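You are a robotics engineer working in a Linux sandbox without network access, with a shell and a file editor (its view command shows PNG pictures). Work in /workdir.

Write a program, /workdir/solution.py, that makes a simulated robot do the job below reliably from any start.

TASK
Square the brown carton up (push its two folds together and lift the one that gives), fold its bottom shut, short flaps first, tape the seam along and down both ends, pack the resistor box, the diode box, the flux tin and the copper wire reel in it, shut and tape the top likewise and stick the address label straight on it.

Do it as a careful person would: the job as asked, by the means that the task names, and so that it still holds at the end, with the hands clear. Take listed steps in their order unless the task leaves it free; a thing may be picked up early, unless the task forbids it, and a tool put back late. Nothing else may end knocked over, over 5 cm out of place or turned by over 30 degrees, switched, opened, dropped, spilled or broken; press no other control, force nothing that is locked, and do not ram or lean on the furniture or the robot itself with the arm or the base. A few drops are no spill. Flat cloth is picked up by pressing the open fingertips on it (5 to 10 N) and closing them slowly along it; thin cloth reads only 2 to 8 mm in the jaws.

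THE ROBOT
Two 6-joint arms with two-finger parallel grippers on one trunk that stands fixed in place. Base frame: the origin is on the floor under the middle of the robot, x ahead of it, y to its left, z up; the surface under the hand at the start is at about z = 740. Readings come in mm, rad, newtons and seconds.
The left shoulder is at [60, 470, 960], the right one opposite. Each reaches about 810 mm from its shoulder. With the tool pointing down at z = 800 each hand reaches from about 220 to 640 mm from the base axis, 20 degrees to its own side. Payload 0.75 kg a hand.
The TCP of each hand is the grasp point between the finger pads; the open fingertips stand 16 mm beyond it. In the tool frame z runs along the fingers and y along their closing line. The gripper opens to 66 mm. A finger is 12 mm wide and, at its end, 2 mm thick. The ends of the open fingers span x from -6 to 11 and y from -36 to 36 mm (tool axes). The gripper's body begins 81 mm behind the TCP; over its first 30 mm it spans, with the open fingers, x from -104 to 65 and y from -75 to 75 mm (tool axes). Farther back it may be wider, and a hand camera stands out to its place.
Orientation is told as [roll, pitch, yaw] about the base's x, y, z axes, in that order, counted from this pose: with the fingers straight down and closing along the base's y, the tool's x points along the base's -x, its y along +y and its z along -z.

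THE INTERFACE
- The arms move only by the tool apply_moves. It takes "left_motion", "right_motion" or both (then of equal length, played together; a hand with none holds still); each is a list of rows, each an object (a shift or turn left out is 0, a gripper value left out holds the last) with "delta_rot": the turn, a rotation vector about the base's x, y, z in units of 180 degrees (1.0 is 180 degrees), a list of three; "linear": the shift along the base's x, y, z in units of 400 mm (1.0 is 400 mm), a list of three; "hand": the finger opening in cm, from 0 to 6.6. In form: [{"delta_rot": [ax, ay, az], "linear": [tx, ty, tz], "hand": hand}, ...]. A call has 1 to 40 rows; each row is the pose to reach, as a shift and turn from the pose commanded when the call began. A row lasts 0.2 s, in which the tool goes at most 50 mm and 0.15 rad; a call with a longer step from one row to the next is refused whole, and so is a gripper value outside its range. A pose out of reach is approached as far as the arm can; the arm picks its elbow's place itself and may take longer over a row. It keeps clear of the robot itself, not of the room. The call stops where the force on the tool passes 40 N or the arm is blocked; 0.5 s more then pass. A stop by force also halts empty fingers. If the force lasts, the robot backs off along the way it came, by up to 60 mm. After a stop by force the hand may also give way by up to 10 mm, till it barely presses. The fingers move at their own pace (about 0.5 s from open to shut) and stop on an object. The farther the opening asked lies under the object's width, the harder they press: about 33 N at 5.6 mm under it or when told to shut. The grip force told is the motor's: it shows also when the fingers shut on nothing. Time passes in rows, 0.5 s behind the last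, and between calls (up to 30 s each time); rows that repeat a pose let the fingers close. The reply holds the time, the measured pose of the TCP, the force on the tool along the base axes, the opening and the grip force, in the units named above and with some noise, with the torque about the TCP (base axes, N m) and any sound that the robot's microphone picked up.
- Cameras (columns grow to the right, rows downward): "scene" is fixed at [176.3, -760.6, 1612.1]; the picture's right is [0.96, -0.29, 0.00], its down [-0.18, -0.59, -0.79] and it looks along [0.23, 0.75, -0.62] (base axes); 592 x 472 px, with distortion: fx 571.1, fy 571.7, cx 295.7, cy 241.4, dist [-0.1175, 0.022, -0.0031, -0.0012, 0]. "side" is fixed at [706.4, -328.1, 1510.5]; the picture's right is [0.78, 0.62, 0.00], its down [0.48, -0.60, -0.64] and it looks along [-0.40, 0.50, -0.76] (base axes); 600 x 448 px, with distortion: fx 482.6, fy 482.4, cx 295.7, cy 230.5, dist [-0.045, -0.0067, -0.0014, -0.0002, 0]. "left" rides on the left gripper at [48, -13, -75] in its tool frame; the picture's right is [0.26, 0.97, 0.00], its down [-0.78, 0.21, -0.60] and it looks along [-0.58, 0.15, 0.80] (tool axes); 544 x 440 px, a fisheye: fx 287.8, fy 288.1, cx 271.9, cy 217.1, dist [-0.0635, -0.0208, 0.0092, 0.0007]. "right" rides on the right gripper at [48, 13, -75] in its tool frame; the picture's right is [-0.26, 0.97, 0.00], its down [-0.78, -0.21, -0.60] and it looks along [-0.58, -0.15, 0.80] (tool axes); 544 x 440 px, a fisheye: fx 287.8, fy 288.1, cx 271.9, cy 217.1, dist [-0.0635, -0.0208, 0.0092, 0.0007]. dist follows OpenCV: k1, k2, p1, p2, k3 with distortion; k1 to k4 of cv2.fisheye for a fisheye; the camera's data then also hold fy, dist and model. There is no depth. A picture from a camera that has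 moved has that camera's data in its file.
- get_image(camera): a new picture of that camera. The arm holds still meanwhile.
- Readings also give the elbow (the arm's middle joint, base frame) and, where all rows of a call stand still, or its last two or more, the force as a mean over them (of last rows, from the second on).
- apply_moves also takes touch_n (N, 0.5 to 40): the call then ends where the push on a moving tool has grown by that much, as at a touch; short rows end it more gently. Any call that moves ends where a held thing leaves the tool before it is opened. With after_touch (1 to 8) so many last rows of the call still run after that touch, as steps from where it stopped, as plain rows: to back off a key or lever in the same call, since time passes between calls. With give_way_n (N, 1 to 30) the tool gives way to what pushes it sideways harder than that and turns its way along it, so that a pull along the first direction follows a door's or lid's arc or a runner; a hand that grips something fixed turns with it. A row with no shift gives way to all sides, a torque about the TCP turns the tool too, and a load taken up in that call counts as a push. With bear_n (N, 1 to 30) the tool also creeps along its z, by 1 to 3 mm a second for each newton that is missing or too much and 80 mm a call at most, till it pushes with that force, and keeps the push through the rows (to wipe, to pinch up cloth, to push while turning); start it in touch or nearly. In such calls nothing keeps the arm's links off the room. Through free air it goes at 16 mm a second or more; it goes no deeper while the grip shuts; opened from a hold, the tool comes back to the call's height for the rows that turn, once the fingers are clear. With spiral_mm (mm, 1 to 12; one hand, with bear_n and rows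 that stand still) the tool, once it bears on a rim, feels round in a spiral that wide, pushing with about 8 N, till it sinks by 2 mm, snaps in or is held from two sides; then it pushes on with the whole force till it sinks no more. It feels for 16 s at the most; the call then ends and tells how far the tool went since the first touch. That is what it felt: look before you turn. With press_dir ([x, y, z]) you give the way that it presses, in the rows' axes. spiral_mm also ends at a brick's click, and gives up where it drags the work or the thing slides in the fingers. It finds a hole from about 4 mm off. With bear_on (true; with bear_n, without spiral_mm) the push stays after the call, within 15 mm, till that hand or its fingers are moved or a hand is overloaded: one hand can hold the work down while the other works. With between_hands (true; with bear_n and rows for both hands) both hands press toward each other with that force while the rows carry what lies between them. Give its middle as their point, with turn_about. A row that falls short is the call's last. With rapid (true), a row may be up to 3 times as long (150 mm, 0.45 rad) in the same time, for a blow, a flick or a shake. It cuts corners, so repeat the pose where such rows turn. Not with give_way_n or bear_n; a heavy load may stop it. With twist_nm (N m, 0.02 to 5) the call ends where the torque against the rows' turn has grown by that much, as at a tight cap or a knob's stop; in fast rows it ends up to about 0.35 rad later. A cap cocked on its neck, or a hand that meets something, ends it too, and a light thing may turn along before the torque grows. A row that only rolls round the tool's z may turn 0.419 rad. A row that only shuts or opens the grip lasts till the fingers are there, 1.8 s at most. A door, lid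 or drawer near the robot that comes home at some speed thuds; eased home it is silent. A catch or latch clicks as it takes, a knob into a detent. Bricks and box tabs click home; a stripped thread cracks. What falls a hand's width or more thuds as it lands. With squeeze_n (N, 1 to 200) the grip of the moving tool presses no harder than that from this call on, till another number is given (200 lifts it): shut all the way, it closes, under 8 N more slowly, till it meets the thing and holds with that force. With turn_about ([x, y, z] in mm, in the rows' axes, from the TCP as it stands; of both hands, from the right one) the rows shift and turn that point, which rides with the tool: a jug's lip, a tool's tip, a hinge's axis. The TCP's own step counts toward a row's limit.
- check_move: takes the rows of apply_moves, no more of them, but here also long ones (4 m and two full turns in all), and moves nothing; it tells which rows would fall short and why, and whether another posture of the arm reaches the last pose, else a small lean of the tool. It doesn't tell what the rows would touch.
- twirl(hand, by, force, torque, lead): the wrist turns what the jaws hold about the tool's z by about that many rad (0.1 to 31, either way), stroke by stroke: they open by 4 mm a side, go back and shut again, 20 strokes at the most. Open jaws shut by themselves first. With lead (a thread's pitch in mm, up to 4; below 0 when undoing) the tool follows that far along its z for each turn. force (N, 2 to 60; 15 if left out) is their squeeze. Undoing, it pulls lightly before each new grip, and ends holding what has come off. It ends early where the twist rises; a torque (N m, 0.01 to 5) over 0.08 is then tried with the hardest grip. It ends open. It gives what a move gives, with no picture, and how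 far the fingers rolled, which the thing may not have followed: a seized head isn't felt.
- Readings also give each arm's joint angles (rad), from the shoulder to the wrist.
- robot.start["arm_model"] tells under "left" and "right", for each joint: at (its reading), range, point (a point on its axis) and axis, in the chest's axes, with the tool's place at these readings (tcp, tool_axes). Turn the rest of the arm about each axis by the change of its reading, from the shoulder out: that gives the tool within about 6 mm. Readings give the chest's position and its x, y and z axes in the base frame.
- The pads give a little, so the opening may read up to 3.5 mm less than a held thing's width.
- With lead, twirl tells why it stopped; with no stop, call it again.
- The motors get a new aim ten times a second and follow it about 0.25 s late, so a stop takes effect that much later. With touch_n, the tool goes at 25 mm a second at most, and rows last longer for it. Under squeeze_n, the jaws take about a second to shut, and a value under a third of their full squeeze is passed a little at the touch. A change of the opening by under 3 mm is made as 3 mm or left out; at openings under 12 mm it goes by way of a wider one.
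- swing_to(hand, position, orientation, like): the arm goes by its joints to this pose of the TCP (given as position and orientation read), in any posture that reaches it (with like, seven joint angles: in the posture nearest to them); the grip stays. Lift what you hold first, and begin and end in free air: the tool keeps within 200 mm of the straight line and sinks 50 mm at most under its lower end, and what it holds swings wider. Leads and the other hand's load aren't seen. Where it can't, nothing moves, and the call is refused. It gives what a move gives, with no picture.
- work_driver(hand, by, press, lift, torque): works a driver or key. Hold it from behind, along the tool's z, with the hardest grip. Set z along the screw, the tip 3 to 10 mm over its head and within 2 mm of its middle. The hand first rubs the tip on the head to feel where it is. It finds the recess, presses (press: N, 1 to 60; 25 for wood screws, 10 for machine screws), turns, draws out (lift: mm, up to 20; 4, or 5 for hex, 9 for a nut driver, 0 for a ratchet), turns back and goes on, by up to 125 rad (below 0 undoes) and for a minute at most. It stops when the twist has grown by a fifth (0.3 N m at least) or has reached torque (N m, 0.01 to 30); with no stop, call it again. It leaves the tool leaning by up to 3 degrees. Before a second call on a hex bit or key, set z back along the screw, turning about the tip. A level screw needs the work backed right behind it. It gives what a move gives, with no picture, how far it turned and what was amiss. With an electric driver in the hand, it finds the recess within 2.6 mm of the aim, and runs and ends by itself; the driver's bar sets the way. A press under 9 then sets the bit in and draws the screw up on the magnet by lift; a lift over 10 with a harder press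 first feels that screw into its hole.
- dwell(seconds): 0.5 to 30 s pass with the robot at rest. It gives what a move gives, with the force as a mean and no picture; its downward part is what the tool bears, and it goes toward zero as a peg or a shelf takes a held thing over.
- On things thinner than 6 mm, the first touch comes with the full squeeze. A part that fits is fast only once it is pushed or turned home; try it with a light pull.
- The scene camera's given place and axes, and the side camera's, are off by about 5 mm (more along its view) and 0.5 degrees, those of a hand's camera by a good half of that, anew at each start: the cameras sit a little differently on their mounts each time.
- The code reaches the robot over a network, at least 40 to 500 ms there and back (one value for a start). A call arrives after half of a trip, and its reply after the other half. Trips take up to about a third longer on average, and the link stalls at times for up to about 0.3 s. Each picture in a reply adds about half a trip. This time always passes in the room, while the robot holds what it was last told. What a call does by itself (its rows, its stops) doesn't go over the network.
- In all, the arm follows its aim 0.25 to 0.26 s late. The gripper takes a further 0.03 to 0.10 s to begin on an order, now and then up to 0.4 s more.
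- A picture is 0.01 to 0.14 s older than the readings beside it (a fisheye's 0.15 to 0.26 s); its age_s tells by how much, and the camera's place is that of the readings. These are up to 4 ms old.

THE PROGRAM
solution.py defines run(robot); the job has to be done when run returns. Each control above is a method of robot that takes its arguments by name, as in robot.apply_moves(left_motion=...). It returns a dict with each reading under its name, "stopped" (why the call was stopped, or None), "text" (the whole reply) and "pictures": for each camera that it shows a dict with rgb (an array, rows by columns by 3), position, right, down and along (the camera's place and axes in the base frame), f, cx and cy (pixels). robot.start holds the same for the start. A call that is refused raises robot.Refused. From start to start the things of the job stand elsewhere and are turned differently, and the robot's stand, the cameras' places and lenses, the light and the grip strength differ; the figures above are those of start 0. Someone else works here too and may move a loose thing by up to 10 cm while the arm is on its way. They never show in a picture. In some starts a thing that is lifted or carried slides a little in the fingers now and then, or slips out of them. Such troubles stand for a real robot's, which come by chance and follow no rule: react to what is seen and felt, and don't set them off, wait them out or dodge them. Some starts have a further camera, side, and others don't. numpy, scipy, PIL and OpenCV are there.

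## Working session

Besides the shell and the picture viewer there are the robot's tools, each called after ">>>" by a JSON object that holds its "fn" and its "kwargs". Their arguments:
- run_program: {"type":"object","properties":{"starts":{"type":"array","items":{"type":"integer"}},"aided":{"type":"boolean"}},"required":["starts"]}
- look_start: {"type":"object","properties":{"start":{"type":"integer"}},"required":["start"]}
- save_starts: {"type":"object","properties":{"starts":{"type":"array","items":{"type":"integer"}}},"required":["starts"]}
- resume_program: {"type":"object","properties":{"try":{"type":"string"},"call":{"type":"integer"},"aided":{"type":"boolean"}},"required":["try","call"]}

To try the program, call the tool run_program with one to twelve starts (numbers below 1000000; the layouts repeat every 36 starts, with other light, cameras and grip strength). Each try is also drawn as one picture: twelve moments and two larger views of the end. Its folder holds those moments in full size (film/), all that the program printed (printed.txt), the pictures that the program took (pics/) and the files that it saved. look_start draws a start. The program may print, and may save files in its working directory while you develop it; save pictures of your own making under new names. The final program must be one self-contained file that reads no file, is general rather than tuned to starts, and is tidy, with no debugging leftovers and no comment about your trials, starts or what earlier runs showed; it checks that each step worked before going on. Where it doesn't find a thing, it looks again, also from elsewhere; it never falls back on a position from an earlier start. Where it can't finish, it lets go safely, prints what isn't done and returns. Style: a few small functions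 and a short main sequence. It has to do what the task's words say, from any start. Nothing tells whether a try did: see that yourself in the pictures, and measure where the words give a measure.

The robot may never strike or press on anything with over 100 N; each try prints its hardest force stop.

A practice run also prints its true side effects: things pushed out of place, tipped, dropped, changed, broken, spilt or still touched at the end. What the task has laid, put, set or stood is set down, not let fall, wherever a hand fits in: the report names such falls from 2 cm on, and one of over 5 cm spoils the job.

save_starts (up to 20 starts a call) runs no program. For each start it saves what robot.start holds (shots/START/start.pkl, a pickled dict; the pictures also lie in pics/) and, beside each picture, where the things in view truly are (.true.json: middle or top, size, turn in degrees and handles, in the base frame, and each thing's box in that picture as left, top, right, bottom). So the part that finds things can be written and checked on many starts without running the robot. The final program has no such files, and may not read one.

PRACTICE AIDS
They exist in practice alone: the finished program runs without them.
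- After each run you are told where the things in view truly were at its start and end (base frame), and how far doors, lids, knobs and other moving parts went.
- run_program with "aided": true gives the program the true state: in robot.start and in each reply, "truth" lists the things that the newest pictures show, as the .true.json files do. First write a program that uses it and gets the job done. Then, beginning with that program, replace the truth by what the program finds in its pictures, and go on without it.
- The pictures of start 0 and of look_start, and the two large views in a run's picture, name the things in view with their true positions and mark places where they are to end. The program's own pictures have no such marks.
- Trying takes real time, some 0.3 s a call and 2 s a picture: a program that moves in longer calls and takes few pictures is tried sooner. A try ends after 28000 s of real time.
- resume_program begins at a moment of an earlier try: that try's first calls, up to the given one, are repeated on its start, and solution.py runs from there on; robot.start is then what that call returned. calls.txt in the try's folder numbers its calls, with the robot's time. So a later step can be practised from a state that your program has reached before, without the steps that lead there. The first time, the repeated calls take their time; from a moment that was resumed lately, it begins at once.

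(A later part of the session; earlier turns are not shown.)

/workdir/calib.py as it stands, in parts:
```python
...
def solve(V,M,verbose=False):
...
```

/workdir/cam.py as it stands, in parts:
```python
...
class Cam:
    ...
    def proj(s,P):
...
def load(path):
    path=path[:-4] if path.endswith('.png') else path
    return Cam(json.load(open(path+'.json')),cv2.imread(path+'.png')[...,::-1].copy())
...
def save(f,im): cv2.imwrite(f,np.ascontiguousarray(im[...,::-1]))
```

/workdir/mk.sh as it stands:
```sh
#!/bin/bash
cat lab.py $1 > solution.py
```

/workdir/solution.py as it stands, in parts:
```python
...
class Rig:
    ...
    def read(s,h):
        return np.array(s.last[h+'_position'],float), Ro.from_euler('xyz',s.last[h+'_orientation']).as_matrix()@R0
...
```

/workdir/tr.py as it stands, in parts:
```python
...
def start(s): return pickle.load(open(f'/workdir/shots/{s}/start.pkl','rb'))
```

```bash
cd /workdir
cat > lab.py <<'E'
import numpy as np, json, pickle
from scipy.spatial.transform import Rotation as Ro
np.set_printoptions(precision=2,suppress=True,linewidth=170)
R0=np.diag([-1.,1,-1])
L,Rt='left','right'
X,Y,Z=np.eye(3)
def V(*a): return np.array(a,float)
def rot(axis,deg): return Ro.from_rotvec(np.array(axis,float)/np.linalg.norm(axis)*np.radians(deg)).as_matrix()
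def aim(az,tilt,spin=0):
    "tool leaning by tilt from straight down toward azimuth az, then spun about its z"
    return rot(Z,az)@rot(Y,-tilt)@R0@rot(Z,spin)
def Rz(a): c,s=np.cos(a),np.sin(a); return np.array([[c,-s,0],[s,c,0],[0,0,1.]])
def Ry(a): c,s=np.cos(a),np.sin(a); return np.array([[c,0,s],[0,1.,0],[-s,0,c]])
def rv(R): return Ro.from_matrix(R).as_rotvec()
def mix(a,b,t): return a[0]+(b[0]-a[0])*t,Ro.from_rotvec(rv(b[1]@a[1].T)*t).as_matrix()@a[1]
def tip(p,R): return V(*p)-16*R[:,2],R
SG={L:-1,Rt:1}; SH={L:V(60,470,960),Rt:V(60,-470,960)}
LO=V(-3.054,-1.815,0.035,-3.054,-1.8326,-3.054); HI=V(3.054,1.2217,3.1067,3.054,2.199,3.054)
def chain(h,q):
    s=SG[h]; A=Rz(s*q[0]); B=A@Ry(q[1]); C=B@Ry(q[2]); D=C@Rz(s*q[3]); E=D@Ry(q[4]); R=E@Rz(s*q[5])
    e=SH[h]+B@[60,0,300.]; w=e+C@[0,0,300.]
    return np.array([s*A[:,2],A[:,1],A[:,1],s*C[:,2],D[:,1],s*E[:,2]]),np.array([SH[h],SH[h],e,w,w,w]),w+R[:,2]*199.7,R
def fk(h,q): return chain(h,q)[2:]
def ik(h,p,R,near=None):
    s=SG[h]; w=np.array(p)-R[:,2]*199.7-SH[h]; a=np.arctan2(w[1],w[0]); r=np.hypot(w[0],w[1]); d=np.hypot(r,w[2]); U=np.hypot(60,300)
    c=(U*U+d*d-300**2)/(2*U*d)
    up=np.arctan2(r,w[2])-np.arccos(min(c,1)); q2=up-np.arctan2(60,300); f=np.arctan2(r-U*np.sin(up),w[2]-U*np.cos(up))
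    if f<q2: f+=2*np.pi
    M=(Rz(a)@Ry(f)).T@R; b=np.arccos(np.clip(M[2,2],-1,1)); al=np.arctan2(M[1,2],M[0,2]); ga=np.arctan2(M[2,1],-M[2,0])
    both=[V(s*a,q2,f-q2,s*al,b,s*ga),V(s*a,q2,f-q2,s*(al-np.pi*np.sign(al)),-b,s*(ga-np.pi*np.sign(ga)))]
    return min(both,key=lambda q:abs(q[3]) if near is None else np.abs(q-near).sum())
def margin(h,p,R,near=None):
    q=ik(h,p,R,near); return min((q-LO).min(),(HI-q).min(),q[2]-.3)
def gravity(h,q):
    a,o,p,R=chain(h,q); e,w=o[2],o[3]
    ms=[(0.8,.3*SH[h]+.7*e,1),(0.7,(e+w)/2,2),(0.8,w+R[:,2]*91-R[:,0]*8,4)]
    return V(*[sum(m*np.cross(x-o[j],-9.81e-3*Z)@a[j] for m,x,k in ms if k>=j) for j in range(6)])
SAG=V(0,.0038,.0012,.014,.009,0); FR0=V(.002,.003,.002,.002,.002,.002); FRG=V(0,.0021,.0014,0,.001,0)
class Arm:
    def __init__(s,bot,h):
        s.bot,s.h=bot,h; s.off=np.zeros(6); s.edge=np.zeros((2,6)); s.dir=np.zeros(6); s.cmd=s.reading(); s.adopt()
    def reading(s): r=s.bot.last; return V(*r[s.h+'_position']),Ro.from_euler('xyz',r[s.h+'_orientation']).as_matrix()@R0
    def joints(s): return np.delete(s.bot.last[s.h+'_joint angles'],2)
    def pose(s):
        q=s.joints(); (p,R),(p0,Ra),(p1,Rb)=s.reading(),fk(s.h,q),fk(s.h,q+s.off)
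        return p+p1-p0,Rb@Ra.T@R
    def tip(s): p,R=s.pose(); return p+16*R[:,2]
    def force(s): return V(*s.bot.last[s.h+'_ft_force'])
    def width(s): return s.bot.last[s.h+'_gripper_width']
    def adopt(s): s.goal=s.pose(); s.q=s.joints()+s.off
    def order(s,pose):
        q=ik(s.h,*pose,s.q); s.dir=np.clip(s.dir+(q-s.q)/.004,-1,1); s.q,s.goal=q,pose; g=gravity(s.h,q)
        if margin(s.h,*pose,q)<0 and s.bot.warn: print('UNREACH',s.h,pose[0],q); s.bot.warn-=1
        lead=-SAG*g+s.dir*(FR0+FRG*abs(g))+(s.edge[0]*(1-s.dir)+s.edge[1]*(1+s.dir))/2
        (p0,Ra),(p1,Rb)=fk(s.h,q),fk(s.h,q-s.off+lead)
        return pose[0]+p1-p0,Rb@Ra.T@pose[1]
    def error(s): p,R=s.pose(); return s.goal[0]-p,rv(s.goal[1]@R.T)
    def learn(s):
        a,o,p,_=chain(s.h,s.q); J=np.vstack([np.cross(a,p-o).T,200*a.T]); d,w=s.error()
        e=J.T@np.linalg.solve(J@J.T+400*np.eye(6),np.r_[d,200*w])
        for j in np.flatnonzero(abs(e)>.0015):
            k=int(e[j]>0); was=s.dir[j]; s.dir[j]=np.sign(e[j])
            if was*s.dir[j]>.5: s.edge[k,j]+=e[j]
            else: s.edge[1-k,j]+=e[j]*abs(was); s.edge[k,j]+=.5*e[j]
        s.edge=np.clip(s.edge,-.04,.04)
def steps(a,b,mm,rad): return int(max(1,np.ceil(np.linalg.norm(b[0]-a[0])/mm),np.ceil(np.linalg.norm(rv(b[1]@a[1].T))/rad)))
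class Bot:
    def __init__(s,robot):
        s.r=robot; s.last=dict(robot.start); s.warn=10; s.arm={h:Arm(s,h) for h in (L,Rt)}; s.l,s.rt=s.arm[L],s.arm[Rt]
    def move(s,paths,grip={},mm=30,rad=.11,hold=0,**kw):
        rows={h:[s.arm[h].cmd] for h in paths}
        for way in zip(*paths.values()):
            a={h:s.arm[h].goal for h in paths}; b=dict(zip(paths,way)); n=max(steps(a[h],b[h],mm,rad) for h in paths)
            for i in range(1,n+1):
                c={h:s.arm[h].order(mix(a[h],b[h],i/n)) for h in paths}; m=max(steps(rows[h][-1],c[h],48,.145) for h in paths)
                for h in paths: last=rows[h][-1]; rows[h]+=[mix(last,c[h],k/m) for k in range(1,m+1)]
        for h in paths: rows[h]=rows[h][1:]+rows[h][-1:]*hold
        for i in range(0,len(rows[h]),40):
            args={}; was={h:s.arm[h].cmd for h in paths}
            for h in paths:
                p0,Ra=was[h]; part=rows[h][i:i+40]; s.arm[h].cmd=part[-1]
                args[h+'_motion']=[dict(linear=list((p-p0)/400),delta_rot=list(rv(R@Ra.T)/np.pi),**({'hand':grip[h]/10} if h in grip else {})) for p,R in part]
            s.last.update(s.r.apply_moves(**args,**kw)); why=s.last['stopped']
            if why:
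                print('STOP',why)
                for h in paths:
                    a=s.arm[h]; a.cmd=a.reading(); a.adopt()
                return why
    def settle(s,*hs,tol=1.5,n=4):
        for _ in range(n):
            off=[h for h in hs if np.linalg.norm(s.arm[h].error()[0])>tol or np.linalg.norm(s.arm[h].error()[1])>.012]
            if not off: return
            for h in off: s.arm[h].learn()
            s.move({h:[s.arm[h].goal] for h in off},hold=1)
    def go(s,h,*way,w=None,fix=False,**kw):
        why=s.move({h:list(way)},{} if w is None else {h:w},**kw)
        if fix and not why: s.settle(h)
        return why
    def by(s,h,d,**kw): p,R=s.arm[h].goal; return s.go(h,(p+V(*d),R),**kw)
    def grip(s,h,w,**kw): s.go(h,s.arm[h].goal,w=w,hold=2,**kw)
    def pic(s,*cs):
        for c in cs: s.last.update(s.r.get_image(camera=c))
    def dwell(s,t): s.last.update(s.r.dwell(seconds=t))
    def st(s,tag='',hands=(L,Rt),things=None):
        o=f"{tag} t{s.last['t']:.0f}"; I=lambda v:','.join('%d'%round(x) for x in v)
        for h in hands: a=s.arm[h]; o+=f" |{h[0]} {I(a.tip())} e{I(a.error()[0])} F{I(a.force())} w{a.width():.0f}"
        o+=' |'
        for t in sorted(s.last.get('truth',[]),key=lambda t:t['name']):
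            n=t['name']
            if 'flap' in n and abs(t['now'])>=1: o+=' '+''.join(w[0] for w in n.split()[2:4])+'%d'%t['now']
            elif 'left wall' in n or 'right wall' in n: o+=' %sw%d@'%(n[13],t['now'])+I(t['centre'])
            elif n=='brown carton' or things and things in n: o+=f" [{n[-6:]} {I(t.get('centre',t.get('top')))} y{t.get('yaw')} t{t.get('tilt')}]"
        print(o)
    def truth(s,name): return next((t for t in s.last['truth'] if t['name'].endswith(name)),None)
    def keep(s): pickle.dump({h:(a.cmd,a.goal,a.q,a.edge,a.dir) for h,a in s.arm.items()},open('arm.pkl','wb'))
def lab13(robot):
    g=Bot(robot); g.l.off=np.radians([1.91,0.95,-0.3,-4.03,-1.8,2.12]); g.rt.off=np.radians([0.34,0.65,0.3,-2.65,0.33,-4.77])
    for a in g.arm.values():
        a.adopt()
        if robot.start['t']>0: a.cmd=a.order(a.goal)
    return g
E
cat > e3.py <<'E'
def run(robot):
    g=lab13(robot)
    RL=aim(-90,45,90); RR=aim(58,40)
    g.move({L:[tip([440,472,860],RL)],Rt:[tip([430,70,800],RR)]},{L:0,Rt:0}); g.st('above'); g.settle(L,Rt); g.st('fix')
    g.move({L:[tip([440,468,760],RL)],Rt:[tip([430,72,760],RR)]}); g.st('low'); g.settle(L,Rt); g.st('fix')
    g.pic('side','scene')
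    for z in (752,746,741,736,731):
        g.move({L:[tip([440,468,z],RL)],Rt:[tip([430,72,z],RR)]},hold=1); g.st('z%d'%z)
    g.pic('left','right')
    for i in range(1,9):
        g.move({L:[tip([440,468-5*i,741],RL)],Rt:[tip([430,72+3*i,743],RR)]},hold=1); g.st('push%d'%i)
        if g.truth('left wall')['now']>10: break
    g.pic('side')
    yl,yr=g.l.goal[0][1]+16*RL[1,2],g.rt.goal[0][1]+16*RR[1,2]
    for i in range(1,9):
        if g.truth('left wall')['now']>10: break
        g.move({L:[tip([440,yl-3*i,741],RL)],Rt:[tip([430,yr,743+5*i],RR)]},hold=1); g.st('lift%d'%i)
    g.pic('side','scene')
E
./mk.sh e3.py; python3 -c "
from lab import *
print(ik(L,*tip([440,468,741],aim(-90,45,90))),ik(L,*tip([440,468,741],aim(-90,45,-90))),ik(L,*tip([440,468,741],aim(-90,45,0))),ik(Rt,*tip([430,72,741],aim(58,40))))"
```

```text
[-0.38  0.73  1.83  0.83  1.11  2.18] [-0.38  0.73  1.83  0.83  1.11 -0.96] [-0.38  0.73  1.83  0.83  1.11 -2.53] [ 0.96  0.95  1.27  0.15  0.23 -0.18]
```

```bash
cd /workdir; cat > e3.py <<'E'
def run(robot):
    g=lab13(robot); S=[]
    g.move({L:[(V(330,200,900),aim(-90,45,0))],Rt:[(V(330,-30,900),aim(0,0))]},{L:66,Rt:0}); g.st('a'); g.settle(L,Rt); g.st('fix')
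    for sp,w in ((0,0),(90,0),(90,66),(0,66)):
        g.go(Rt,(V(330,-30,900),aim(sp,0)),w=w,fix=True); g.grip(Rt,w); g.pic('left'); S.append((g.last['pictures']['left'],g.l.joints(),g.rt.pose()))
    pickle.dump(S,open('grip.pkl','wb'))
    RL=aim(-90,15,90); RR=aim(58,40)
    g.move({L:[tip([440,472,900],RL)],Rt:[tip([400,40,880],RR)]},{L:0,Rt:0})
    g.move({L:[tip([440,472,800],RL)],Rt:[tip([430,70,800],RR)]},{L:0,Rt:0}); g.st('above'); g.settle(L,Rt); g.st('fix')
    g.move({L:[tip([440,468,760],RL)],Rt:[tip([430,72,760],RR)]}); g.st('low'); g.settle(L,Rt); g.st('fix')
    g.pic('side','scene')
    for z in (752,746,741,736,731):
        g.move({L:[tip([440,468,z],RL)],Rt:[tip([430,72,z],RR)]},hold=1); g.st('z%d'%z)
    g.pic('left','right')
    for i in range(1,9):
        g.move({L:[tip([440,468-5*i,741],RL)],Rt:[tip([430,72+3*i,743],RR)]},hold=1); g.st('push%d'%i)
        if g.truth('left wall')['now']>10: break
    g.pic('side')
    yl,yr=g.l.goal[0][1]+16*RL[1,2],g.rt.goal[0][1]+16*RR[1,2]
    for i in range(1,9):
        if g.truth('left wall')['now']>10: break
        g.move({L:[tip([440,yl-3*i,741],RL)],Rt:[tip([430,yr,743+5*i],RR)]},hold=1); g.st('lift%d'%i)
    g.pic('side','scene')
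E
./mk.sh e3.py
```

```text
(no output)
```

>>> {"fn": "run_program", "kwargs": {"starts": [13], "aided": true}}

```text
start 13: the program ran to its end; ended at 73 s after 66 calls; force stops 0; side effects: none; picture: runs/007_start13/film.png
truly, at the start (base frame, mm): resistor box middle [296.0, 14.0, 755.0], turned 74.0 degrees; brown carton inside top [395.0, 345.0, 818.0], turned -90.0 degrees; diode box middle [450.0, 29.0, 754.0], turned 63.0 degrees; flux tin middle [406.0, -80.0, 753.0], turned -90.0 degrees; copper wire reel middle [320.0, -96.0, 756.0], turned -90.0 degrees; address label middle [545.0, -25.0, 815.0], turned -90.0 degrees; brown carton left bottom flap middle [355.0, 380.0, 748.0], turned to 0.0 degrees (shut 90.0, open 0.0); brown carton front bottom flap middle [351.0, 345.0, 742.0], turned to 0.0 degrees (shut 90.0, open 0.0); brown carton left wall middle [440.0, 380.0, 748.0], turned to 2.0 degrees (shut 90.0, open 0.0); brown carton back bottom flap middle [351.0, 195.0, 751.0], turned to 0.0 degrees (shut 90.0, open 0.0); brown carton right bottom flap middle [355.0, 160.0, 744.0], turned to -0.0 degrees (shut 90.0, open 0.0); red tape gun middle [443.0, 550.0, 769.0], turned 0.0 degrees; brown carton left top flap middle [525.0, 380.0, 748.0], turned to 0.0 degrees (shut 90.0, open 0.0); black banana plug middle [329.0, -191.0, 746.0], turned 90.0 degrees; brown carton front top flap middle [529.0, 345.0, 742.0], turned to 0.0 degrees (shut 90.0, open 0.0); brown carton back wall middle [440.0, 195.0, 751.0], turned to 178.0 degrees (shut 90.0, open 0.0)
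truly, at the end (base frame, mm): brown carton middle [440.0, 345.0, 742.0], turned -90.0 degrees; resistor box middle [296.0, 14.0, 755.0], turned 74.0 degrees; brown carton inside top [395.0, 345.0, 818.0], turned -90.0 degrees; diode box middle [450.0, 29.0, 754.0], turned 63.0 degrees; flux tin middle [406.0, -80.0, 753.0], turned -90.0 degrees; copper wire reel middle [320.0, -96.0, 756.0], turned -90.0 degrees; address label middle [545.0, -25.0, 815.0], turned -90.0 degrees; brown carton left wall middle [440.0, 380.0, 748.0], turned to 2.0 degrees (shut 90.0, open 0.0); brown carton left top flap middle [525.0, 380.0, 748.0], turned to 0.0 degrees (shut 90.0, open 0.0); brown carton left bottom flap middle [355.0, 380.0, 748.0], turned to 0.0 degrees (shut 90.0, open 0.0); brown carton right bottom flap middle [355.0, 160.0, 744.0], turned to -0.0 degrees (shut 90.0, open 0.0); brown carton right wall middle [440.0, 160.0, 744.0], turned to 2.0 degrees (shut 90.0, open 0.0); brown carton front top flap middle [529.0, 345.0, 742.0], turned to 0.0 degrees (shut 90.0, open 0.0); brown carton front bottom flap middle [351.0, 345.0, 742.0], turned to 0.0 degrees (shut 90.0, open 0.0); brown carton back wall middle [440.0, 195.0, 751.0], turned to 178.0 degrees (shut 90.0, open 0.0); brown carton back bottom flap middle [351.0, 195.0, 751.0], turned to 0.0 degrees (shut 90.0, open 0.0)
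truly, parts that move: brown carton left bottom flap turns from 90 (shut) to 0 (open) degrees: 0 at the start, 0 to 0 on the way, 0 at the end; brown carton front bottom flap turns from 90 (shut) to 0 (open) degrees: 0 at the start, 0 to 0 on the way, 0 at the end; brown carton left wall turns from 90 (shut) to 0 (open) degrees: 2 at the start, 2 to 2 on the way, 2 at the end; brown carton back bottom flap turns from 90 (shut) to 0 (open) degrees: 0 at the start, 0 to 0 on the way, 0 at the end; brown carton right bottom flap turns from 90 (shut) to 0 (open) degrees: -0 at the start, -0 to -0 on the way, -0 at the end; brown carton left top flap turns from 90 (shut) to 0 (open) degrees: 0 at the start, 0 to 0 on the way, 0 at the end; brown carton front top flap turns from 90 (shut) to 0 (open) degrees: 0 at the start, 0 to 0 on the way, 0 at the end; brown carton back wall turns from 90 (shut) to 0 (open) degrees: 178 at the start, 178 to 178 on the way, 178 at the end
,415,834 e8,52,-103 F-1,1,1 w0 |r 418,50,824 e13,22,-93 F1,2,1 w0 | lw2@440,380,748 rw2@440,160,744
push1 t56 |l 432,414,857 e7,48,-116 F0,-1,-4 w0 |r 413,42,824 e17,32,-81 F-1,-2,-3 w0 | [carton 440,345,742 y-90.0 t0] lw2@440,380,748 rw2@440,160,744
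push2 t58 |l 437,408,858 e2,49,-117 F0,0,-3 w0 |r 410,44,823 e20,33,-80 F-4,-7,1 w0 | [carton 440,345,742 y-90.0 t0] lw2@440,380,748 rw2@440,160,744
push3 t58 |l 442,402,859 e-2,51,-118 F1,0,-2 w0 |r 410,46,821 e20,34,-79 F-4,-7,0 w0 | [carton 440,345,742 y-90.0 t0] lw2@440,380,748 rw2@440,160,744
push4 t60 |l 444,395,860 e-4,52,-119 F0,1,-2 w0 |r 410,50,822 e20,33,-79 F-4,-5,1 w0 | [carton 440,345,742 y-90.0 t0] lw2@440,380,748 rw2@440,160,744
push5 t61 |l 444,390,860 e-4,53,-119 F1,1,-1 w0 |r 411,52,821 e19,34,-79 F-3,-6,1 w0 | [carton 440,345,742 y-90.0 t0] lw2@440,380,748 rw2@440,160,744
push6 t62 |l 444,384,861 e-5,53,-119 F0,0,-1 w0 |r 411,56,822 e19,33,-79 F-4,-7,1 w0 | [carton 440,345,742 y-90.0 t0] lw2@440,380,748 rw2@440,160,744
push7 t63 |l 444,379,861 e-4,53,-120 F0,1,-1 w0 |r 410,59,821 e20,34,-79 F-5,-7,0 w0 | [carton 440,345,742 y-90.0 t0] lw2@440,380,748 rw2@440,160,744
push8 t64 |l 444,374,861 e-4,53,-120 F0,1,-2 w0 |r 411,61,821 e19,34,-79 F-4,-7,1 w0 | [carton 440,345,742 y-90.0 t0] lw2@440,380,748 rw2@440,160,744
lift1 t65 |l 444,371,862 e-4,54,-121 F-1,1,-1 w0 |r 408,59,820 e22,36,-73 F-1,-2,-3 w0 | [carton 440,345,742 y-90.0 t0] lw2@440,380,748 rw2@440,160,744
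lift2 t66 |l 446,367,864 e-6,54,-123 F-4,0,-2 w0 |r 406,57,823 e24,37,-70 F4,7,-3 w0 | [carton 440,345,742 y-90.0 t0] lw2@440,380,748 rw2@440,160,744
lift3 t67 |l 446,364,865 e-6,54,-124 F-3,0,-1 w0 |r 404,54,823 e25,40,-66 F4,7,-2 w0 | [carton 440,345,742 y-90.0 t0] lw2@440,380,748 rw2@440,160,744
lift4 t68 |l 446,362,866 e-6,53,-124 F-3,1,0 w0 |r 404,53,826 e26,41,-64 F3,5,-3 w0 | [carton 440,345,742 y-90.0 t0] lw2@440,380,748 rw2@440,160,744
lift5 t70 |l 446,358,866 e-6,54,-125 F-3,1,0 w0 |r 404,53,832 e26,42,-65 F4,5,-2 w0 | [carton 440,345,742 y-90.0 t0] lw2@440,380,748 rw2@440,160,744
lift6 t71 |l 446,355,866 e-6,54,-125 F-3,0,-1 w0 |r 402,52,833 e27,43,-61 F2,2,-3 w0 | [carton 440,345,742 y-90.0 t0] lw2@440,380,748 rw2@440,160,744
lift7 t72 |l 446,352,867 e-6,55,-125 F-3,1,-1 w0 |r 402,50,836 e28,44,-59 F0,-1,-4 w0 | [carton 440,345,742 y-90.0 t0] lw2@440,380,748 rw2@440,160,744
lift8 t73 |l 446,349,867 e-6,55,-125 F-3,0,1 w0 |r 402,50,842 e28,44,-60 F0,0,-3 w0 | [carton 440,345,742 y-90.0 t0] lw2@440,380,748 rw2@440,160,744
```

```bash
cd /workdir; head -12 runs/007_start13/printed.txt | cut -c1-200; cat runs/007_start13/calls.txt | head -40 | tr '\n' ';'
```

```text
a t4 |l 329,189,893 e1,-1,-4 F-4,2,0 w66 |r 329,-31,899 e1,1,-15 F2,2,2 w0 | rw2@440,160,744
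fix t7 |l 331,188,890 e-1,1,-1 F4,-1,-1 w66 |r 330,-30,884 e0,0,0 F-4,-7,-1 w0 | rw2@440,160,744
UNREACH left [418.   420.91 912.36] [-0.05  0.17  1.91  0.38  1.18 -3.07]
UNREACH left [425.33 439.32 913.39] [-0.09  0.18  1.89  0.34  1.18  3.11]
above t39 |l 421,411,887 e18,60,-87 F2,1,2 w0 |r 405,44,879 e25,25,-80 F-5,-6,0 w0 | lw2@440,380,748 rw2@440,160,744
fix t44 |l 419,414,880 e20,57,-79 F0,-1,2 w0 |r 423,43,887 e8,26,-87 F-2,-2,1 w0 | lw2@440,380,748 rw2@440,160,744
low t45 |l 420,395,851 e19,72,-91 F2,0,2 w0 |r 424,47,854 e6,25,-94 F1,3,1 w0 | lw2@440,380,748 rw2@440,160,744
fix t49 |l 432,414,854 e7,53,-93 F2,-1,2 w0 |r 418,50,851 e12,22,-91 F2,1,2 w0 | lw2@440,380,748 rw2@440,160,744
z752 t51 |l 432,414,850 e7,53,-97 F1,1,2 w0 |r 419,51,846 e12,21,-94 F1,2,2 w0 | lw2@440,380,748 rw2@440,160,744
z746 t52 |l 432,414,845 e7,53,-98 F1,0,2 w0 |r 419,51,840 e12,21,-94 F2,2,2 w0 | lw2@440,380,748 rw2@440,160,744
z741 t53 |l 432,414,839 e7,53,-98 F1,0,2 w0 |r 418,50,835 e12,21,-93 F2,1,1 w0 | lw2@440,380,748 rw2@440,160,744
z736 t54 |l 431,415,834 e8,52,-98 F-1,0,2 w0 |r 418,50,829 e12,22,-93 F1,2,2 w0 | lw2@440,380,748 rw2@440,160,744
1 3.9 s apply_moves;2 5.0 s apply_moves;3 6.0 s apply_moves;4 7.1 s apply_moves;5 8.0 s apply_moves;6 9.2 s apply_moves;7 9.4 s get_image;8 13.3 s apply_moves;9 14.4 s apply_moves;10 15.7 s apply_moves;11 16.7 s apply_moves;12 17.8 s apply_moves;13 19.1 s apply_moves;14 19.2 s get_image;15 20.6 s apply_moves;16 21.7 s apply_moves;17 22.8 s apply_moves;18 23.8 s apply_moves;19 25.1 s apply_moves;20 25.3 s get_image;21 29.1 s apply_moves;22 30.1 s apply_moves;23 31.2 s apply_moves;24 32.3 s apply_moves;25 33.4 s apply_moves;26 34.6 s apply_moves;27 34.8 s get_image;28 38.4 s apply_moves;29 39.2 s apply_moves;30 40.1 s apply_moves;31 41.2 s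 apply_moves;32 42.3 s apply_moves;33 43.5 s apply_moves;34 44.6 s apply_moves;35 45.7 s apply_moves;36 46.8 s apply_moves;37 47.9 s apply_moves;38 49.0 s apply_moves;39 49.1 s get_image;40 49.4 s get_image;
```

```bash
cd /workdir; cat > an6.py <<'E'
from lab import *
from cam import *
S=pickle.load(open('runs/007_start13/grip.pkl','rb'))
Y13=np.r_[np.radians([1.91,0.95,-0.3,-4.03,-1.8,2.12]),-2.1,-.2,-4.9,0,0,0]
out=[]
for pic,q,(p,R) in S:
    c=Cam(pic); p0,Ra=fk(L,q); p1,Rb=fk(L,q+Y13[:6]); c.p,c.R=p1+Rb@(Ra.T@(c.p-p0)+Y13[6:9]),Rb@Ra.T@c.R
    u=R[:,0] if abs(R[0,0])>.7 else R[:,1]
    a,b=np.meshgrid(np.arange(-120,120,.5),np.arange(-170,30,.5)); uv=c.proj(p+a[...,None]*u+b[...,None]*R[:,2]).astype(np.float32)
    im=cv2.remap(c.rgb,uv[...,0],uv[...,1],cv2.INTER_CUBIC); im=(255*(im/255.)**.55).astype(np.uint8)
    for k in range(-100,120,20): im[::4,(k+120)*2]=(0,255,255); cv2.putText(im,str(k),((k+120)*2,10),0,.35,(255,255,0))
    for k in range(-160,30,20): im[(k+170)*2,::4]=(0,255,255); cv2.putText(im,str(k),(0,(k+170)*2),0,.35,(255,255,0))
    out.append(im)
save('v/a.png',np.vstack([np.hstack(out[:2]),np.hstack(out[2:])]))
E
python3 an6.py
```

```text
(no output)
```

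View /workdir/v/a.png

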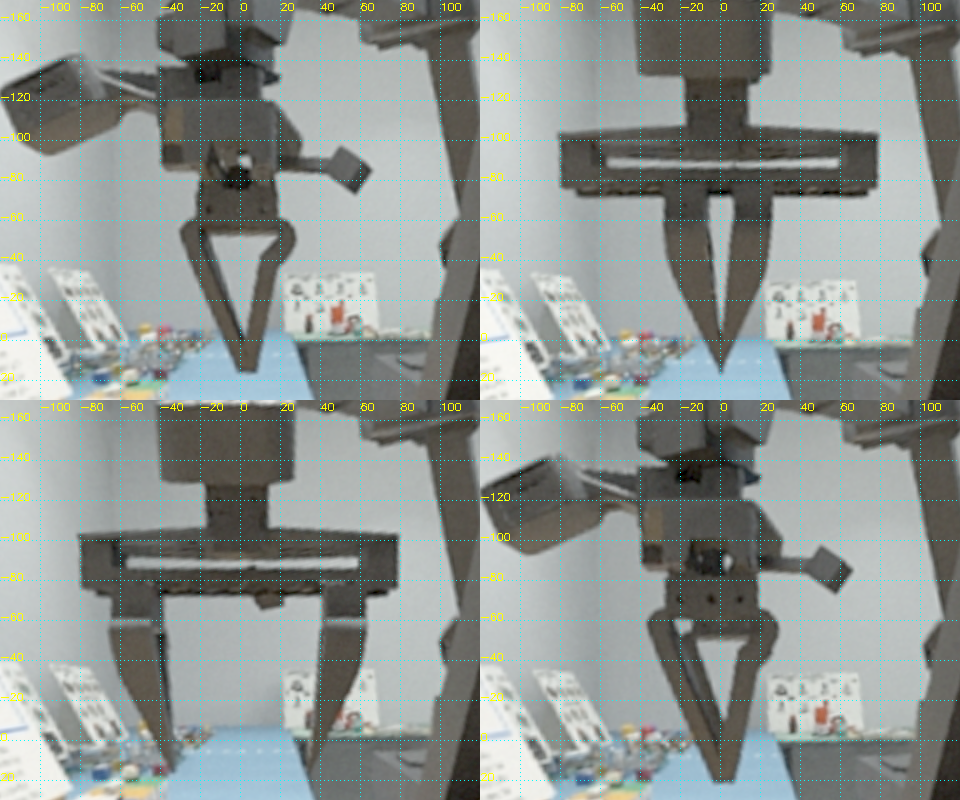

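```bash
cd /workdir
python3 - <<'E'
s=open('lab.py').read()
s=s.replace("why=s.last['stopped']\n","why=s.last['stopped'] or s.last['text'].split('chest axes')[1].partition('\\n')[2].strip()\n")
open('lab.py','w').write(s)
E
cat > e3.py <<'E'
def run(robot):
    g=lab13(robot)
    RL=aim(-90,15,0); RR=aim(58,42)
    g.move({L:[tip([440,472,800],RL)],Rt:[tip([430,70,800],RR)]},{L:60,Rt:0}); g.st('above'); g.settle(L,Rt); g.st('fix')
    g.move({L:[tip([440,468,760],RL)],Rt:[tip([430,72,760],RR)]}); g.st('low'); g.settle(L,Rt); g.st('fix')
    for z in (752,746,741,736):
        g.move({L:[tip([440,468,z],RL)],Rt:[tip([430,72,z],RR)]},hold=1); g.st('z%d'%z)
    g.pic('side')
    for i in range(1,8):
        g.move({L:[tip([440,468-6*i,741],RL)],Rt:[tip([430,72+3*i,743],RR)]},hold=1); g.st('push%d'%i)
        if g.truth('left wall')['now']>10: break
    g.pic('side')
    yl,yr=g.l.goal[0][1]+16*RL[1,2],g.rt.goal[0][1]+16*RR[1,2]
    for i in range(1,9):
        if g.truth('left wall')['now']>10: break
        g.move({L:[tip([440,yl-3*i,741],RL)],Rt:[tip([430,yr,743+5*i],RR)]},hold=1); g.st('lift%d'%i)
    g.pic('side','scene')
E
./mk.sh e3.py
```

```text
(no output)
```

>>> {"fn": "run_program", "kwargs": {"starts": [13], "aided": true}}

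```text
start 13: the program ran to its end; ended at 36 s after 33 calls; force stops 0; side effects: pc carton right is still touched; pc carton back is still touched; pc carton left is still touched; picture: runs/008_start13/film.png
truly, at the start (base frame, mm): resistor box middle [296.0, 14.0, 755.0], turned 74.0 degrees; brown carton inside top [395.0, 345.0, 818.0], turned -90.0 degrees; diode box middle [450.0, 29.0, 754.0], turned 63.0 degrees; flux tin middle [406.0, -80.0, 753.0], turned -90.0 degrees; copper wire reel middle [320.0, -96.0, 756.0], turned -90.0 degrees; address label middle [545.0, -25.0, 815.0], turned -90.0 degrees; brown carton left bottom flap middle [355.0, 380.0, 748.0], turned to 0.0 degrees (shut 90.0, open 0.0); brown carton front bottom flap middle [351.0, 345.0, 742.0], turned to 0.0 degrees (shut 90.0, open 0.0); brown carton left wall middle [440.0, 380.0, 748.0], turned to 2.0 degrees (shut 90.0, open 0.0); brown carton back bottom flap middle [351.0, 195.0, 751.0], turned to 0.0 degrees (shut 90.0, open 0.0); brown carton right bottom flap middle [355.0, 160.0, 744.0], turned to -0.0 degrees (shut 90.0, open 0.0); red tape gun middle [443.0, 550.0, 769.0], turned 0.0 degrees; brown carton left top flap middle [525.0, 380.0, 748.0], turned to 0.0 degrees (shut 90.0, open 0.0); black banana plug middle [329.0, -191.0, 746.0], turned 90.0 degrees; brown carton front top flap middle [529.0, 345.0, 742.0], turned to 0.0 degrees (shut 90.0, open 0.0); brown carton back wall middle [440.0, 195.0, 751.0], turned to 178.0 degrees (shut 90.0, open 0.0)
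truly, at the end (base frame, mm): resistor box middle [296.0, 14.0, 755.0], turned 74.0 degrees; brown carton inside top [399.0, 356.0, 827.0], turned -88.0 degrees; diode box middle [451.0, 29.0, 754.0], turned 63.0 degrees; flux tin middle [406.0, -80.0, 753.0], turned -90.0 degrees; copper wire reel middle [320.0, -96.0, 756.0], turned -90.0 degrees; address label middle [545.0, -25.0, 815.0], turned -90.0 degrees; brown carton left wall middle [443.0, 387.0, 754.0], turned to 2.0 degrees (shut 90.0, open 0.0); brown carton left bottom flap middle [358.0, 384.0, 754.0], turned to 0.0 degrees (shut 90.0, open 0.0); brown carton right wall middle [450.0, 167.0, 767.0], turned to 2.0 degrees (shut 90.0, open 0.0); brown carton left top flap middle [528.0, 389.0, 754.0], turned to 0.0 degrees (shut 90.0, open 0.0); brown carton right bottom flap middle [365.0, 164.0, 767.0], turned to -0.0 degrees (shut 90.0, open 0.0); brown carton front bottom flap middle [355.0, 348.0, 750.0], turned to 0.0 degrees (shut 90.0, open 0.0); brown carton front top flap middle [533.0, 354.0, 750.0], turned to 0.0 degrees (shut 90.0, open 0.0); brown carton back wall middle [449.0, 202.0, 771.0], turned to 178.0 degrees (shut 90.0, open 0.0); brown carton back bottom flap middle [360.0, 200.0, 771.0], turned to 0.0 degrees (shut 90.0, open 0.0); red tape gun middle [443.0, 551.0, 769.0], turned 0.0 degrees
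truly, parts that move: brown carton left bottom flap turns from 90 (shut) to 0 (open) degrees: 0 at the start, 0 to 0 on the way, 0 at the end; brown carton front bottom flap turns from 90 (shut) to 0 (open) degrees: 0 at the start, 0 to 0 on the way, 0 at the end; brown carton left wall turns from 90 (shut) to 0 (open) degrees: 2 at the start, 2 to 2 on the way, 2 at the end; brown carton back bottom flap turns from 90 (shut) to 0 (open) degrees: 0 at the start, 0 to 0 on the way, 0 at the end; brown carton right bottom flap turns from 90 (shut) to 0 (open) degrees: -0 at the start, -0 to -0 on the way, -0 at the end; brown carton left top flap turns from 90 (shut) to 0 (open) degrees: 0 at the start, 0 to 0 on the way, 0 at the end; brown carton front top flap turns from 90 (shut) to 0 (open) degrees: 0 at the start, 0 to 0 on the way, 0 at the end; brown carton back wall turns from 90 (shut) to 0 (open) degrees: 178 at the start, 178 to 178 on the way, 178 at the end
160,744
fix t9 |l 441,472,799 e-1,0,1 F-2,0,1 w60 |r 432,72,805 e-3,-2,-5 F-1,-2,-3 w0 | lw2@440,380,748 rw2@440,160,744
low t10 |l 440,468,762 e0,0,-2 F1,0,2 w60 |r 430,71,763 e0,1,-3 F-4,-6,3 w0 | lw2@440,380,748 rw2@440,160,744
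fix t14 |l 440,467,759 e0,1,1 F1,0,2 w60 |r 430,74,763 e0,-1,-3 F-2,-1,-3 w0 | lw2@440,380,748 rw2@440,160,744
z752 t15 |l 440,467,752 e0,1,0 F1,1,2 w60 |r 430,74,754 e0,-2,-1 F-3,-2,3 w0 | lw2@440,380,748 rw2@440,160,744
z746 t16 |l 439,467,745 e1,1,1 F0,0,2 w60 |r 430,74,749 e-1,-2,-3 F-1,-2,3 w0 | lw2@440,380,748 rw2@440,160,744
z741 t18 |l 438,467,739 e2,1,2 F-1,-1,1 w60 |r 430,74,744 e0,-1,-2 F-6,-7,6 w0 | lw2@440,380,748 rw2@440,160,744
z736 t19 |l 439,467,737 e1,1,-1 F-5,-1,8 w60 |r 430,75,743 e-1,-2,-7 F-6,-8,8 w0 | lw2@440,380,748 rw2@440,160,744
push1 t20 |l 438,462,742 e2,0,-1 F4,1,-4 w60 |r 430,78,747 e-1,-2,-4 F1,0,-3 w0 | lw2@440,380,748 rw2@440,160,744
push2 t21 |l 440,456,742 e0,0,-1 F3,1,-3 w60 |r 429,79,744 e1,-1,0 F-5,-6,3 w0 | lw2@440,380,748 rw2@440,160,744
push3 t22 |l 441,451,742 e-1,-1,-1 F3,2,-1 w60 |r 429,81,744 e0,1,-1 F-5,-8,4 w0 | lw2@440,381,748 rw2@440,161,744
push4 t23 |l 443,448,743 e-2,-4,-3 F4,4,-1 w60 |r 432,82,744 e-2,2,-1 F-5,-10,6 w0 | lw2@441,383,748 rw2@445,162,744
push5 t24 |l 443,441,745 e-3,-3,-4 F4,3,0 w60 |r 434,84,744 e-4,3,-1 F-6,-9,5 w0 | lw2@442,385,748 rw2@449,165,744
push6 t25 |l 444,435,745 e-3,-3,-4 F6,4,0 w60 |r 434,87,744 e-4,4,-1 F-5,-11,4 w0 | lw2@443,388,748 rw2@450,167,744
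push7 t26 |l 443,429,746 e-3,-3,-5 F4,3,0 w60 |r 435,89,744 e-5,4,-1 F-4,-10,6 w0 | lw2@443,390,748 rw2@451,170,744
lift1 t28 |l 444,427,746 e-3,-4,-5 F3,4,1 w60 |r 432,90,745 e-2,3,3 F6,3,-4 w0 | lw2@443,391,748 rw2@452,171,744
lift2 t29 |l 444,424,746 e-4,-4,-5 F3,4,2 w60 |r 430,89,748 e0,4,5 F6,5,-5 w0 | lw2@442,391,749 rw2@450,170,747
lift3 t30 |l 444,421,746 e-4,-4,-5 F3,5,4 w60 |r 430,88,750 e0,5,8 F5,4,-4 w0 | lw2@442,389,749 rw2@450,169,749
lift4 t31 |l 445,419,747 e-4,-5,-6 F5,5,2 w60 |r 430,88,755 e0,5,8 F4,3,-5 w0 | lw2@443,389,750 rw2@450,169,753
lift5 t32 |l 445,417,747 e-5,-6,-6 F2,5,4 w60 |r 430,88,759 e0,5,8 F4,3,-4 w0 | lw2@443,389,751 rw2@450,168,756
lift6 t33 |l 445,415,748 e-5,-7,-7 F2,7,5 w60 |r 430,88,765 e-1,5,7 F6,4,-5 w0 | lw2@443,388,752 rw2@450,168,761
lift7 t34 |l 446,414,749 e-5,-9,-8 F0,8,6 w60 |r 430,87,769 e-1,6,9 F5,2,-5 w0 | lw2@443,388,753 rw2@450,168,763
lift8 t35 |l 446,411,750 e-5,-9,-9 F2,7,6 w60 |r 431,86,773 e-1,7,10 F5,1,-6 w0 | lw2@443,387,754 rw2@450,167,767
```

```bash
cd /workdir; cat > e3.py <<'E'
def run(robot):
    g=lab13(robot); g.pic('side')
    def LP(y,z,t,w=40):
        R=aim(-90,t,-90); lo=R[:,1]*np.sign(-R[2,1]); return tip(V(440,y,z)-lo*w/2,R)
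    RR=aim(58,42)
    g.move({L:[LP(470,800,20)],Rt:[tip([432,70,800],RR)]},{L:40,Rt:0}); g.settle(L,Rt)
    g.move({L:[LP(468,755,20)],Rt:[tip([432,72,760],RR)]}); g.settle(L,Rt); g.st('fix')
    g.move({L:[LP(468,736,20)],Rt:[tip([432,72,741],RR)]},hold=1); g.st('down')
    g.move({L:[LP(450,736,20)],Rt:[tip([432,84,741],RR)]},mm=5,hold=1); g.st('in')
    yl,yr,zr=450,84,741
    for i in range(1,14):
        yl-=6; yr+=2; zr+=3*(i>3)
        g.move({L:[LP(yl,736,20)],Rt:[tip([432,yr,zr],RR)]},hold=1); g.st('push%d'%i)
        if g.truth('left wall')['now']>6: break
    g.pic('side','scene')
E
./mk.sh e3.py
```

```text
(no output)
```

>>> {"fn": "run_program", "kwargs": {"starts": [13], "aided": true}}

```text
start 13: the program ran to its end; ended at 33 s after 28 calls; force stops 0; side effects: pc carton is still touched; pc carton left is still touched; picture: runs/009_start13/film.png
truly, at the start (base frame, mm): resistor box middle [296.0, 14.0, 755.0], turned 74.0 degrees; brown carton inside top [395.0, 345.0, 818.0], turned -90.0 degrees; diode box middle [450.0, 29.0, 754.0], turned 63.0 degrees; flux tin middle [406.0, -80.0, 753.0], turned -90.0 degrees; copper wire reel middle [320.0, -96.0, 756.0], turned -90.0 degrees; address label middle [545.0, -25.0, 815.0], turned -90.0 degrees; brown carton left bottom flap middle [355.0, 380.0, 748.0], turned to 0.0 degrees (shut 90.0, open 0.0); brown carton front bottom flap middle [351.0, 345.0, 742.0], turned to 0.0 degrees (shut 90.0, open 0.0); brown carton left wall middle [440.0, 380.0, 748.0], turned to 2.0 degrees (shut 90.0, open 0.0); brown carton back bottom flap middle [351.0, 195.0, 751.0], turned to 0.0 degrees (shut 90.0, open 0.0); brown carton right bottom flap middle [355.0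, 160.0, 744.0], turned to -0.0 degrees (shut 90.0, open 0.0); red tape gun middle [443.0, 550.0, 769.0], turned 0.0 degrees; brown carton left top flap middle [525.0, 380.0, 748.0], turned to 0.0 degrees (shut 90.0, open 0.0); black banana plug middle [329.0, -191.0, 746.0], turned 90.0 degrees; brown carton front top flap middle [529.0, 345.0, 742.0], turned to 0.0 degrees (shut 90.0, open 0.0); brown carton back wall middle [440.0, 195.0, 751.0], turned to 178.0 degrees (shut 90.0, open 0.0)
truly, at the end (base frame, mm): resistor box middle [296.0, 14.0, 755.0], turned 74.0 degrees; brown carton inside top [415.0, 280.0, 818.0], turned -81.0 degrees; diode box middle [472.0, -14.0, 754.0], turned 58.0 degrees; flux tin middle [406.0, -80.0, 753.0], turned -90.0 degrees; copper wire reel middle [320.0, -96.0, 756.0], turned -90.0 degrees; address label middle [545.0, -26.0, 815.0], turned -90.0 degrees; brown carton back bottom flap middle [395.0, 126.0, 751.0], turned to 0.1 degrees (shut 90.0, open 0.0); brown carton right bottom flap middle [404.0, 91.0, 744.0], turned to -0.0 degrees (shut 90.0, open 0.0); brown carton left wall middle [454.0, 322.0, 748.0], turned to 2.0 degrees (shut 90.0, open 0.0); brown carton back wall middle [483.0, 139.0, 751.0], turned to 178.0 degrees (shut 90.0, open 0.0); brown carton left bottom flap middle [370.0, 309.0, 748.0], turned to 0.0 degrees (shut 90.0, open 0.0); brown carton left top flap middle [538.0, 335.0, 748.0], turned to 0.0 degrees (shut 90.0, open 0.0); brown carton front bottom flap middle [372.0, 274.0, 742.0], turned to 0.0 degrees (shut 90.0, open 0.0); brown carton front top flap middle [547.0, 301.0, 742.0], turned to 0.0 degrees (shut 90.0, open 0.0); brown carton back top flap middle [570.0, 153.0, 751.0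], turned to 0.1 degrees (shut 90.0, open 0.0); red tape gun middle [445.0, 552.0, 769.0], turned 1.0 degrees
truly, parts that move: brown carton left bottom flap turns from 90 (shut) to 0 (open) degrees: 0 at the start, 0 to 0 on the way, 0 at the end; brown carton front bottom flap turns from 90 (shut) to 0 (open) degrees: 0 at the start, 0 to 0 on the way, 0 at the end; brown carton left wall turns from 90 (shut) to 0 (open) degrees: 2 at the start, 2 to 5.7 on the way, 2 at the end; brown carton back bottom flap turns from 90 (shut) to 0 (open) degrees: 0 at the start, 0 to 0.1 on the way, 0.1 at the end; brown carton right bottom flap turns from 90 (shut) to 0 (open) degrees: -0 at the start, -0 to -0 on the way, -0 at the end; brown carton left top flap turns from 90 (shut) to 0 (open) degrees: 0 at the start, 0 to 0 on the way, 0 at the end; brown carton front top flap turns from 90 (shut) to 0 (open) degrees: 0 at the start, 0 to 0 on the way, 0 at the end; brown carton back wall turns from 90 (shut) to 0 (open) degrees: 178 at the start, 174.3 to 178 on the way, 178 at the end
fix t13 |l 440,449,762 e0,0,0 F-5,-2,1 w40 |r 431,74,761 e1,-2,-1 F6,5,-4 w0 | lw2@440,380,748 rw2@440,160,744
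down t14 |l 444,449,746 e-3,1,-3 F-1,-1,4 w40 |r 429,74,744 e3,-2,-3 F-5,-7,6 w0 | lw2@440,380,748 rw2@440,160,744
in t16 |l 442,436,744 e-2,-4,-2 F5,4,2 w40 |r 433,82,744 e-1,2,-2 F-6,-11,5 w0 | lw2@440,382,748 rw2@440,162,744
push1 t17 |l 442,435,744 e-2,-10,-2 F4,9,1 w41 |r 436,82,743 e-4,4,-2 F-6,-15,7 w0 | lw2@440,382,748 rw2@440,162,744
push2 t18 |l 443,434,745 e-3,-15,-2 F2,13,0 w42 |r 439,81,744 e-7,7,-3 F-6,-16,8 w0 | lw2@441,382,748 rw2@441,161,744
push3 t20 |l 444,432,745 e-4,-19,-2 F4,16,-2 w44 |r 445,80,744 e-13,10,-3 F-5,-22,10 w0 | lw2@443,381,748 rw2@446,160,744
push4 t21 |l 445,431,745 e-4,-23,-2 F2,20,0 w44 |r 446,80,743 e-14,12,1 F-3,-19,6 w0 | lw2@444,380,748 rw2@448,159,744
push5 t22 |l 445,427,745 e-5,-26,-2 F2,22,-2 w45 |r 448,76,744 e-16,17,3 F-3,-22,4 w0 | lw2@445,377,748 rw2@451,156,744
push6 t23 |l 446,424,745 e-5,-29,-2 F3,26,-4 w45 |r 451,74,744 e-19,22,6 F-4,-28,3 w0 | lw2@446,374,748 rw2@454,154,744
push7 t24 |l 447,424,745 e-6,-35,-2 F1,27,-2 w45 |r 453,73,746 e-21,24,7 F-5,-29,0 w0 | lw2@447,374,749 rw2@455,153,745
push8 t25 |l 448,425,745 e-7,-41,-2 F0,30,0 w46 |r 455,74,748 e-23,26,8 F0,-24,1 w0 | lw3@448,374,750 rw3@457,154,746
push9 t26 |l 450,425,745 e-9,-47,-2 F1,30,-1 w46 |r 457,74,749 e-25,28,10 F-3,-28,0 w0 | lw3@450,374,751 rw3@458,154,747
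push10 t27 |l 451,425,745 e-10,-53,-3 F-1,34,0 w46 |r 458,74,752 e-26,29,9 F-3,-30,0 w0 | lw5@451,375,752 rw5@460,154,748
STOP stopped in row 2 (left hand): the arm was blocked (hand on something outside); the commanded pose is now the measured one
push11 t28 |l 454,427,746 e0,0,0 F3,2,0 w40 |r 462,72,753 e0,0,0 F3,4,-1 w0 | lw5@454,373,753 rw5@463,153,750
STOP stopped in row 4 (left hand): the arm was blocked (hand on something outside); the commanded pose is now the measured one
push12 t30 |l 455,425,745 e0,0,0 F0,2,-1 w40 |r 484,75,774 e0,0,0 F2,0,0 w0 | lw5@458,374,758 rw5@480,155,766
STOP stops so far: 2
push13 t32 |l 445,372,745 e0,0,0 F-8,20,8 w43 |r 430,119,780 e0,0,0 F-2,-5,0 w0 | lw2@454,322,748 rw2@488,105,744
```

```bash
cd /workdir; python3 - <<'E'
s=open('lab.py').read()
s=s.replace("            if why:\n","            s.log.append(({h:a.cmd for h,a in s.arm.items()},{k:v for k,v in s.last.items() if k not in('pictures','text','truth')}))\n            if why:\n")
s=s.replace("s.warn=10;","s.warn=10; s.log=[];")
s=s.replace("    def keep(s): pickle.dump({h:(a.cmd,a.goal,a.q,a.edge,a.dir) for h,a in s.arm.items()},open('arm.pkl','wb'))","    def keep(s): pickle.dump(s.log,open('log.pkl','wb'))")
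s=s.replace("s.dir=np.zeros(6); s.cmd","s.dir=np.zeros(6); s.push=np.zeros(3); s.cmd")
s=s.replace("        (p0,Ra),(p1,Rb)=fk(s.h,q),fk(s.h,q-s.off+lead)\n","        a,o,p0,Ra=chain(s.h,q); lead+=np.cross(a,p0+16*Ra[:,2]-o)@s.push/1000/KP; p1,Rb=fk(s.h,q-s.off+lead)\n")
s=s.replace("class Arm:","KP=V(130,260,260,60,60,30)\nclass Arm:")
s=s.replace("a.cmd=a.reading(); a.adopt()","a.cmd=a.reading(); a.adopt(); a.push=np.zeros(3)")
open('lab.py','w').write(s)
E
cat > e3.py <<'E'
def run(robot):
    g=lab13(robot); g.pic('side')
    def LP(y,z,t): return tip(V(440,y,z),aim(-90,t,-90))
    RR=aim(58,42)
    g.move({L:[LP(470,800,19)],Rt:[tip([436,70,800],RR)]},{L:0,Rt:0}); g.settle(L,Rt)
    g.move({L:[LP(468,755,19)],Rt:[tip([436,72,760],RR)]}); g.settle(L,Rt); g.st('fix')
    g.l.push=V(0,0,-3)
    g.move({L:[LP(468,738,19)],Rt:[tip([436,72,741],RR)]},hold=1); g.st('down')
    g.move({L:[LP(456,738,19)],Rt:[tip([436,83,743],RR)]},mm=5,hold=1); g.st('in')
    def pose(th,P):
        t=np.radians(th); d=V(0,-220-150*np.cos(t),150*np.sin(t)); d/=np.linalg.norm(d)
        g.l.push=P*d*V(1,1,0)+V(0,0,-4); g.rt.push=-P*d*V(1,1,.5)
        return {L:[LP(306+150*np.cos(t),738,min(48,19+max(0,th-20)*.5))],Rt:[tip([436,83,738+150*np.sin(t)],RR)]}
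    for th,P in [(2,8),(2,16),(2,22),(2,26),(3,29),(5,29),(8,28),(12,26),(17,24),(24,22),(32,20),(45,18),(60,16),(75,14),(90,12)]:
        why=g.move(pose(th,P),mm=8,hold=1); g.st('%d %d'%(th,P))
        if why: break
    g.pic('side','scene'); g.keep()
E
./mk.sh e3.py
```

```text
(no output)
```

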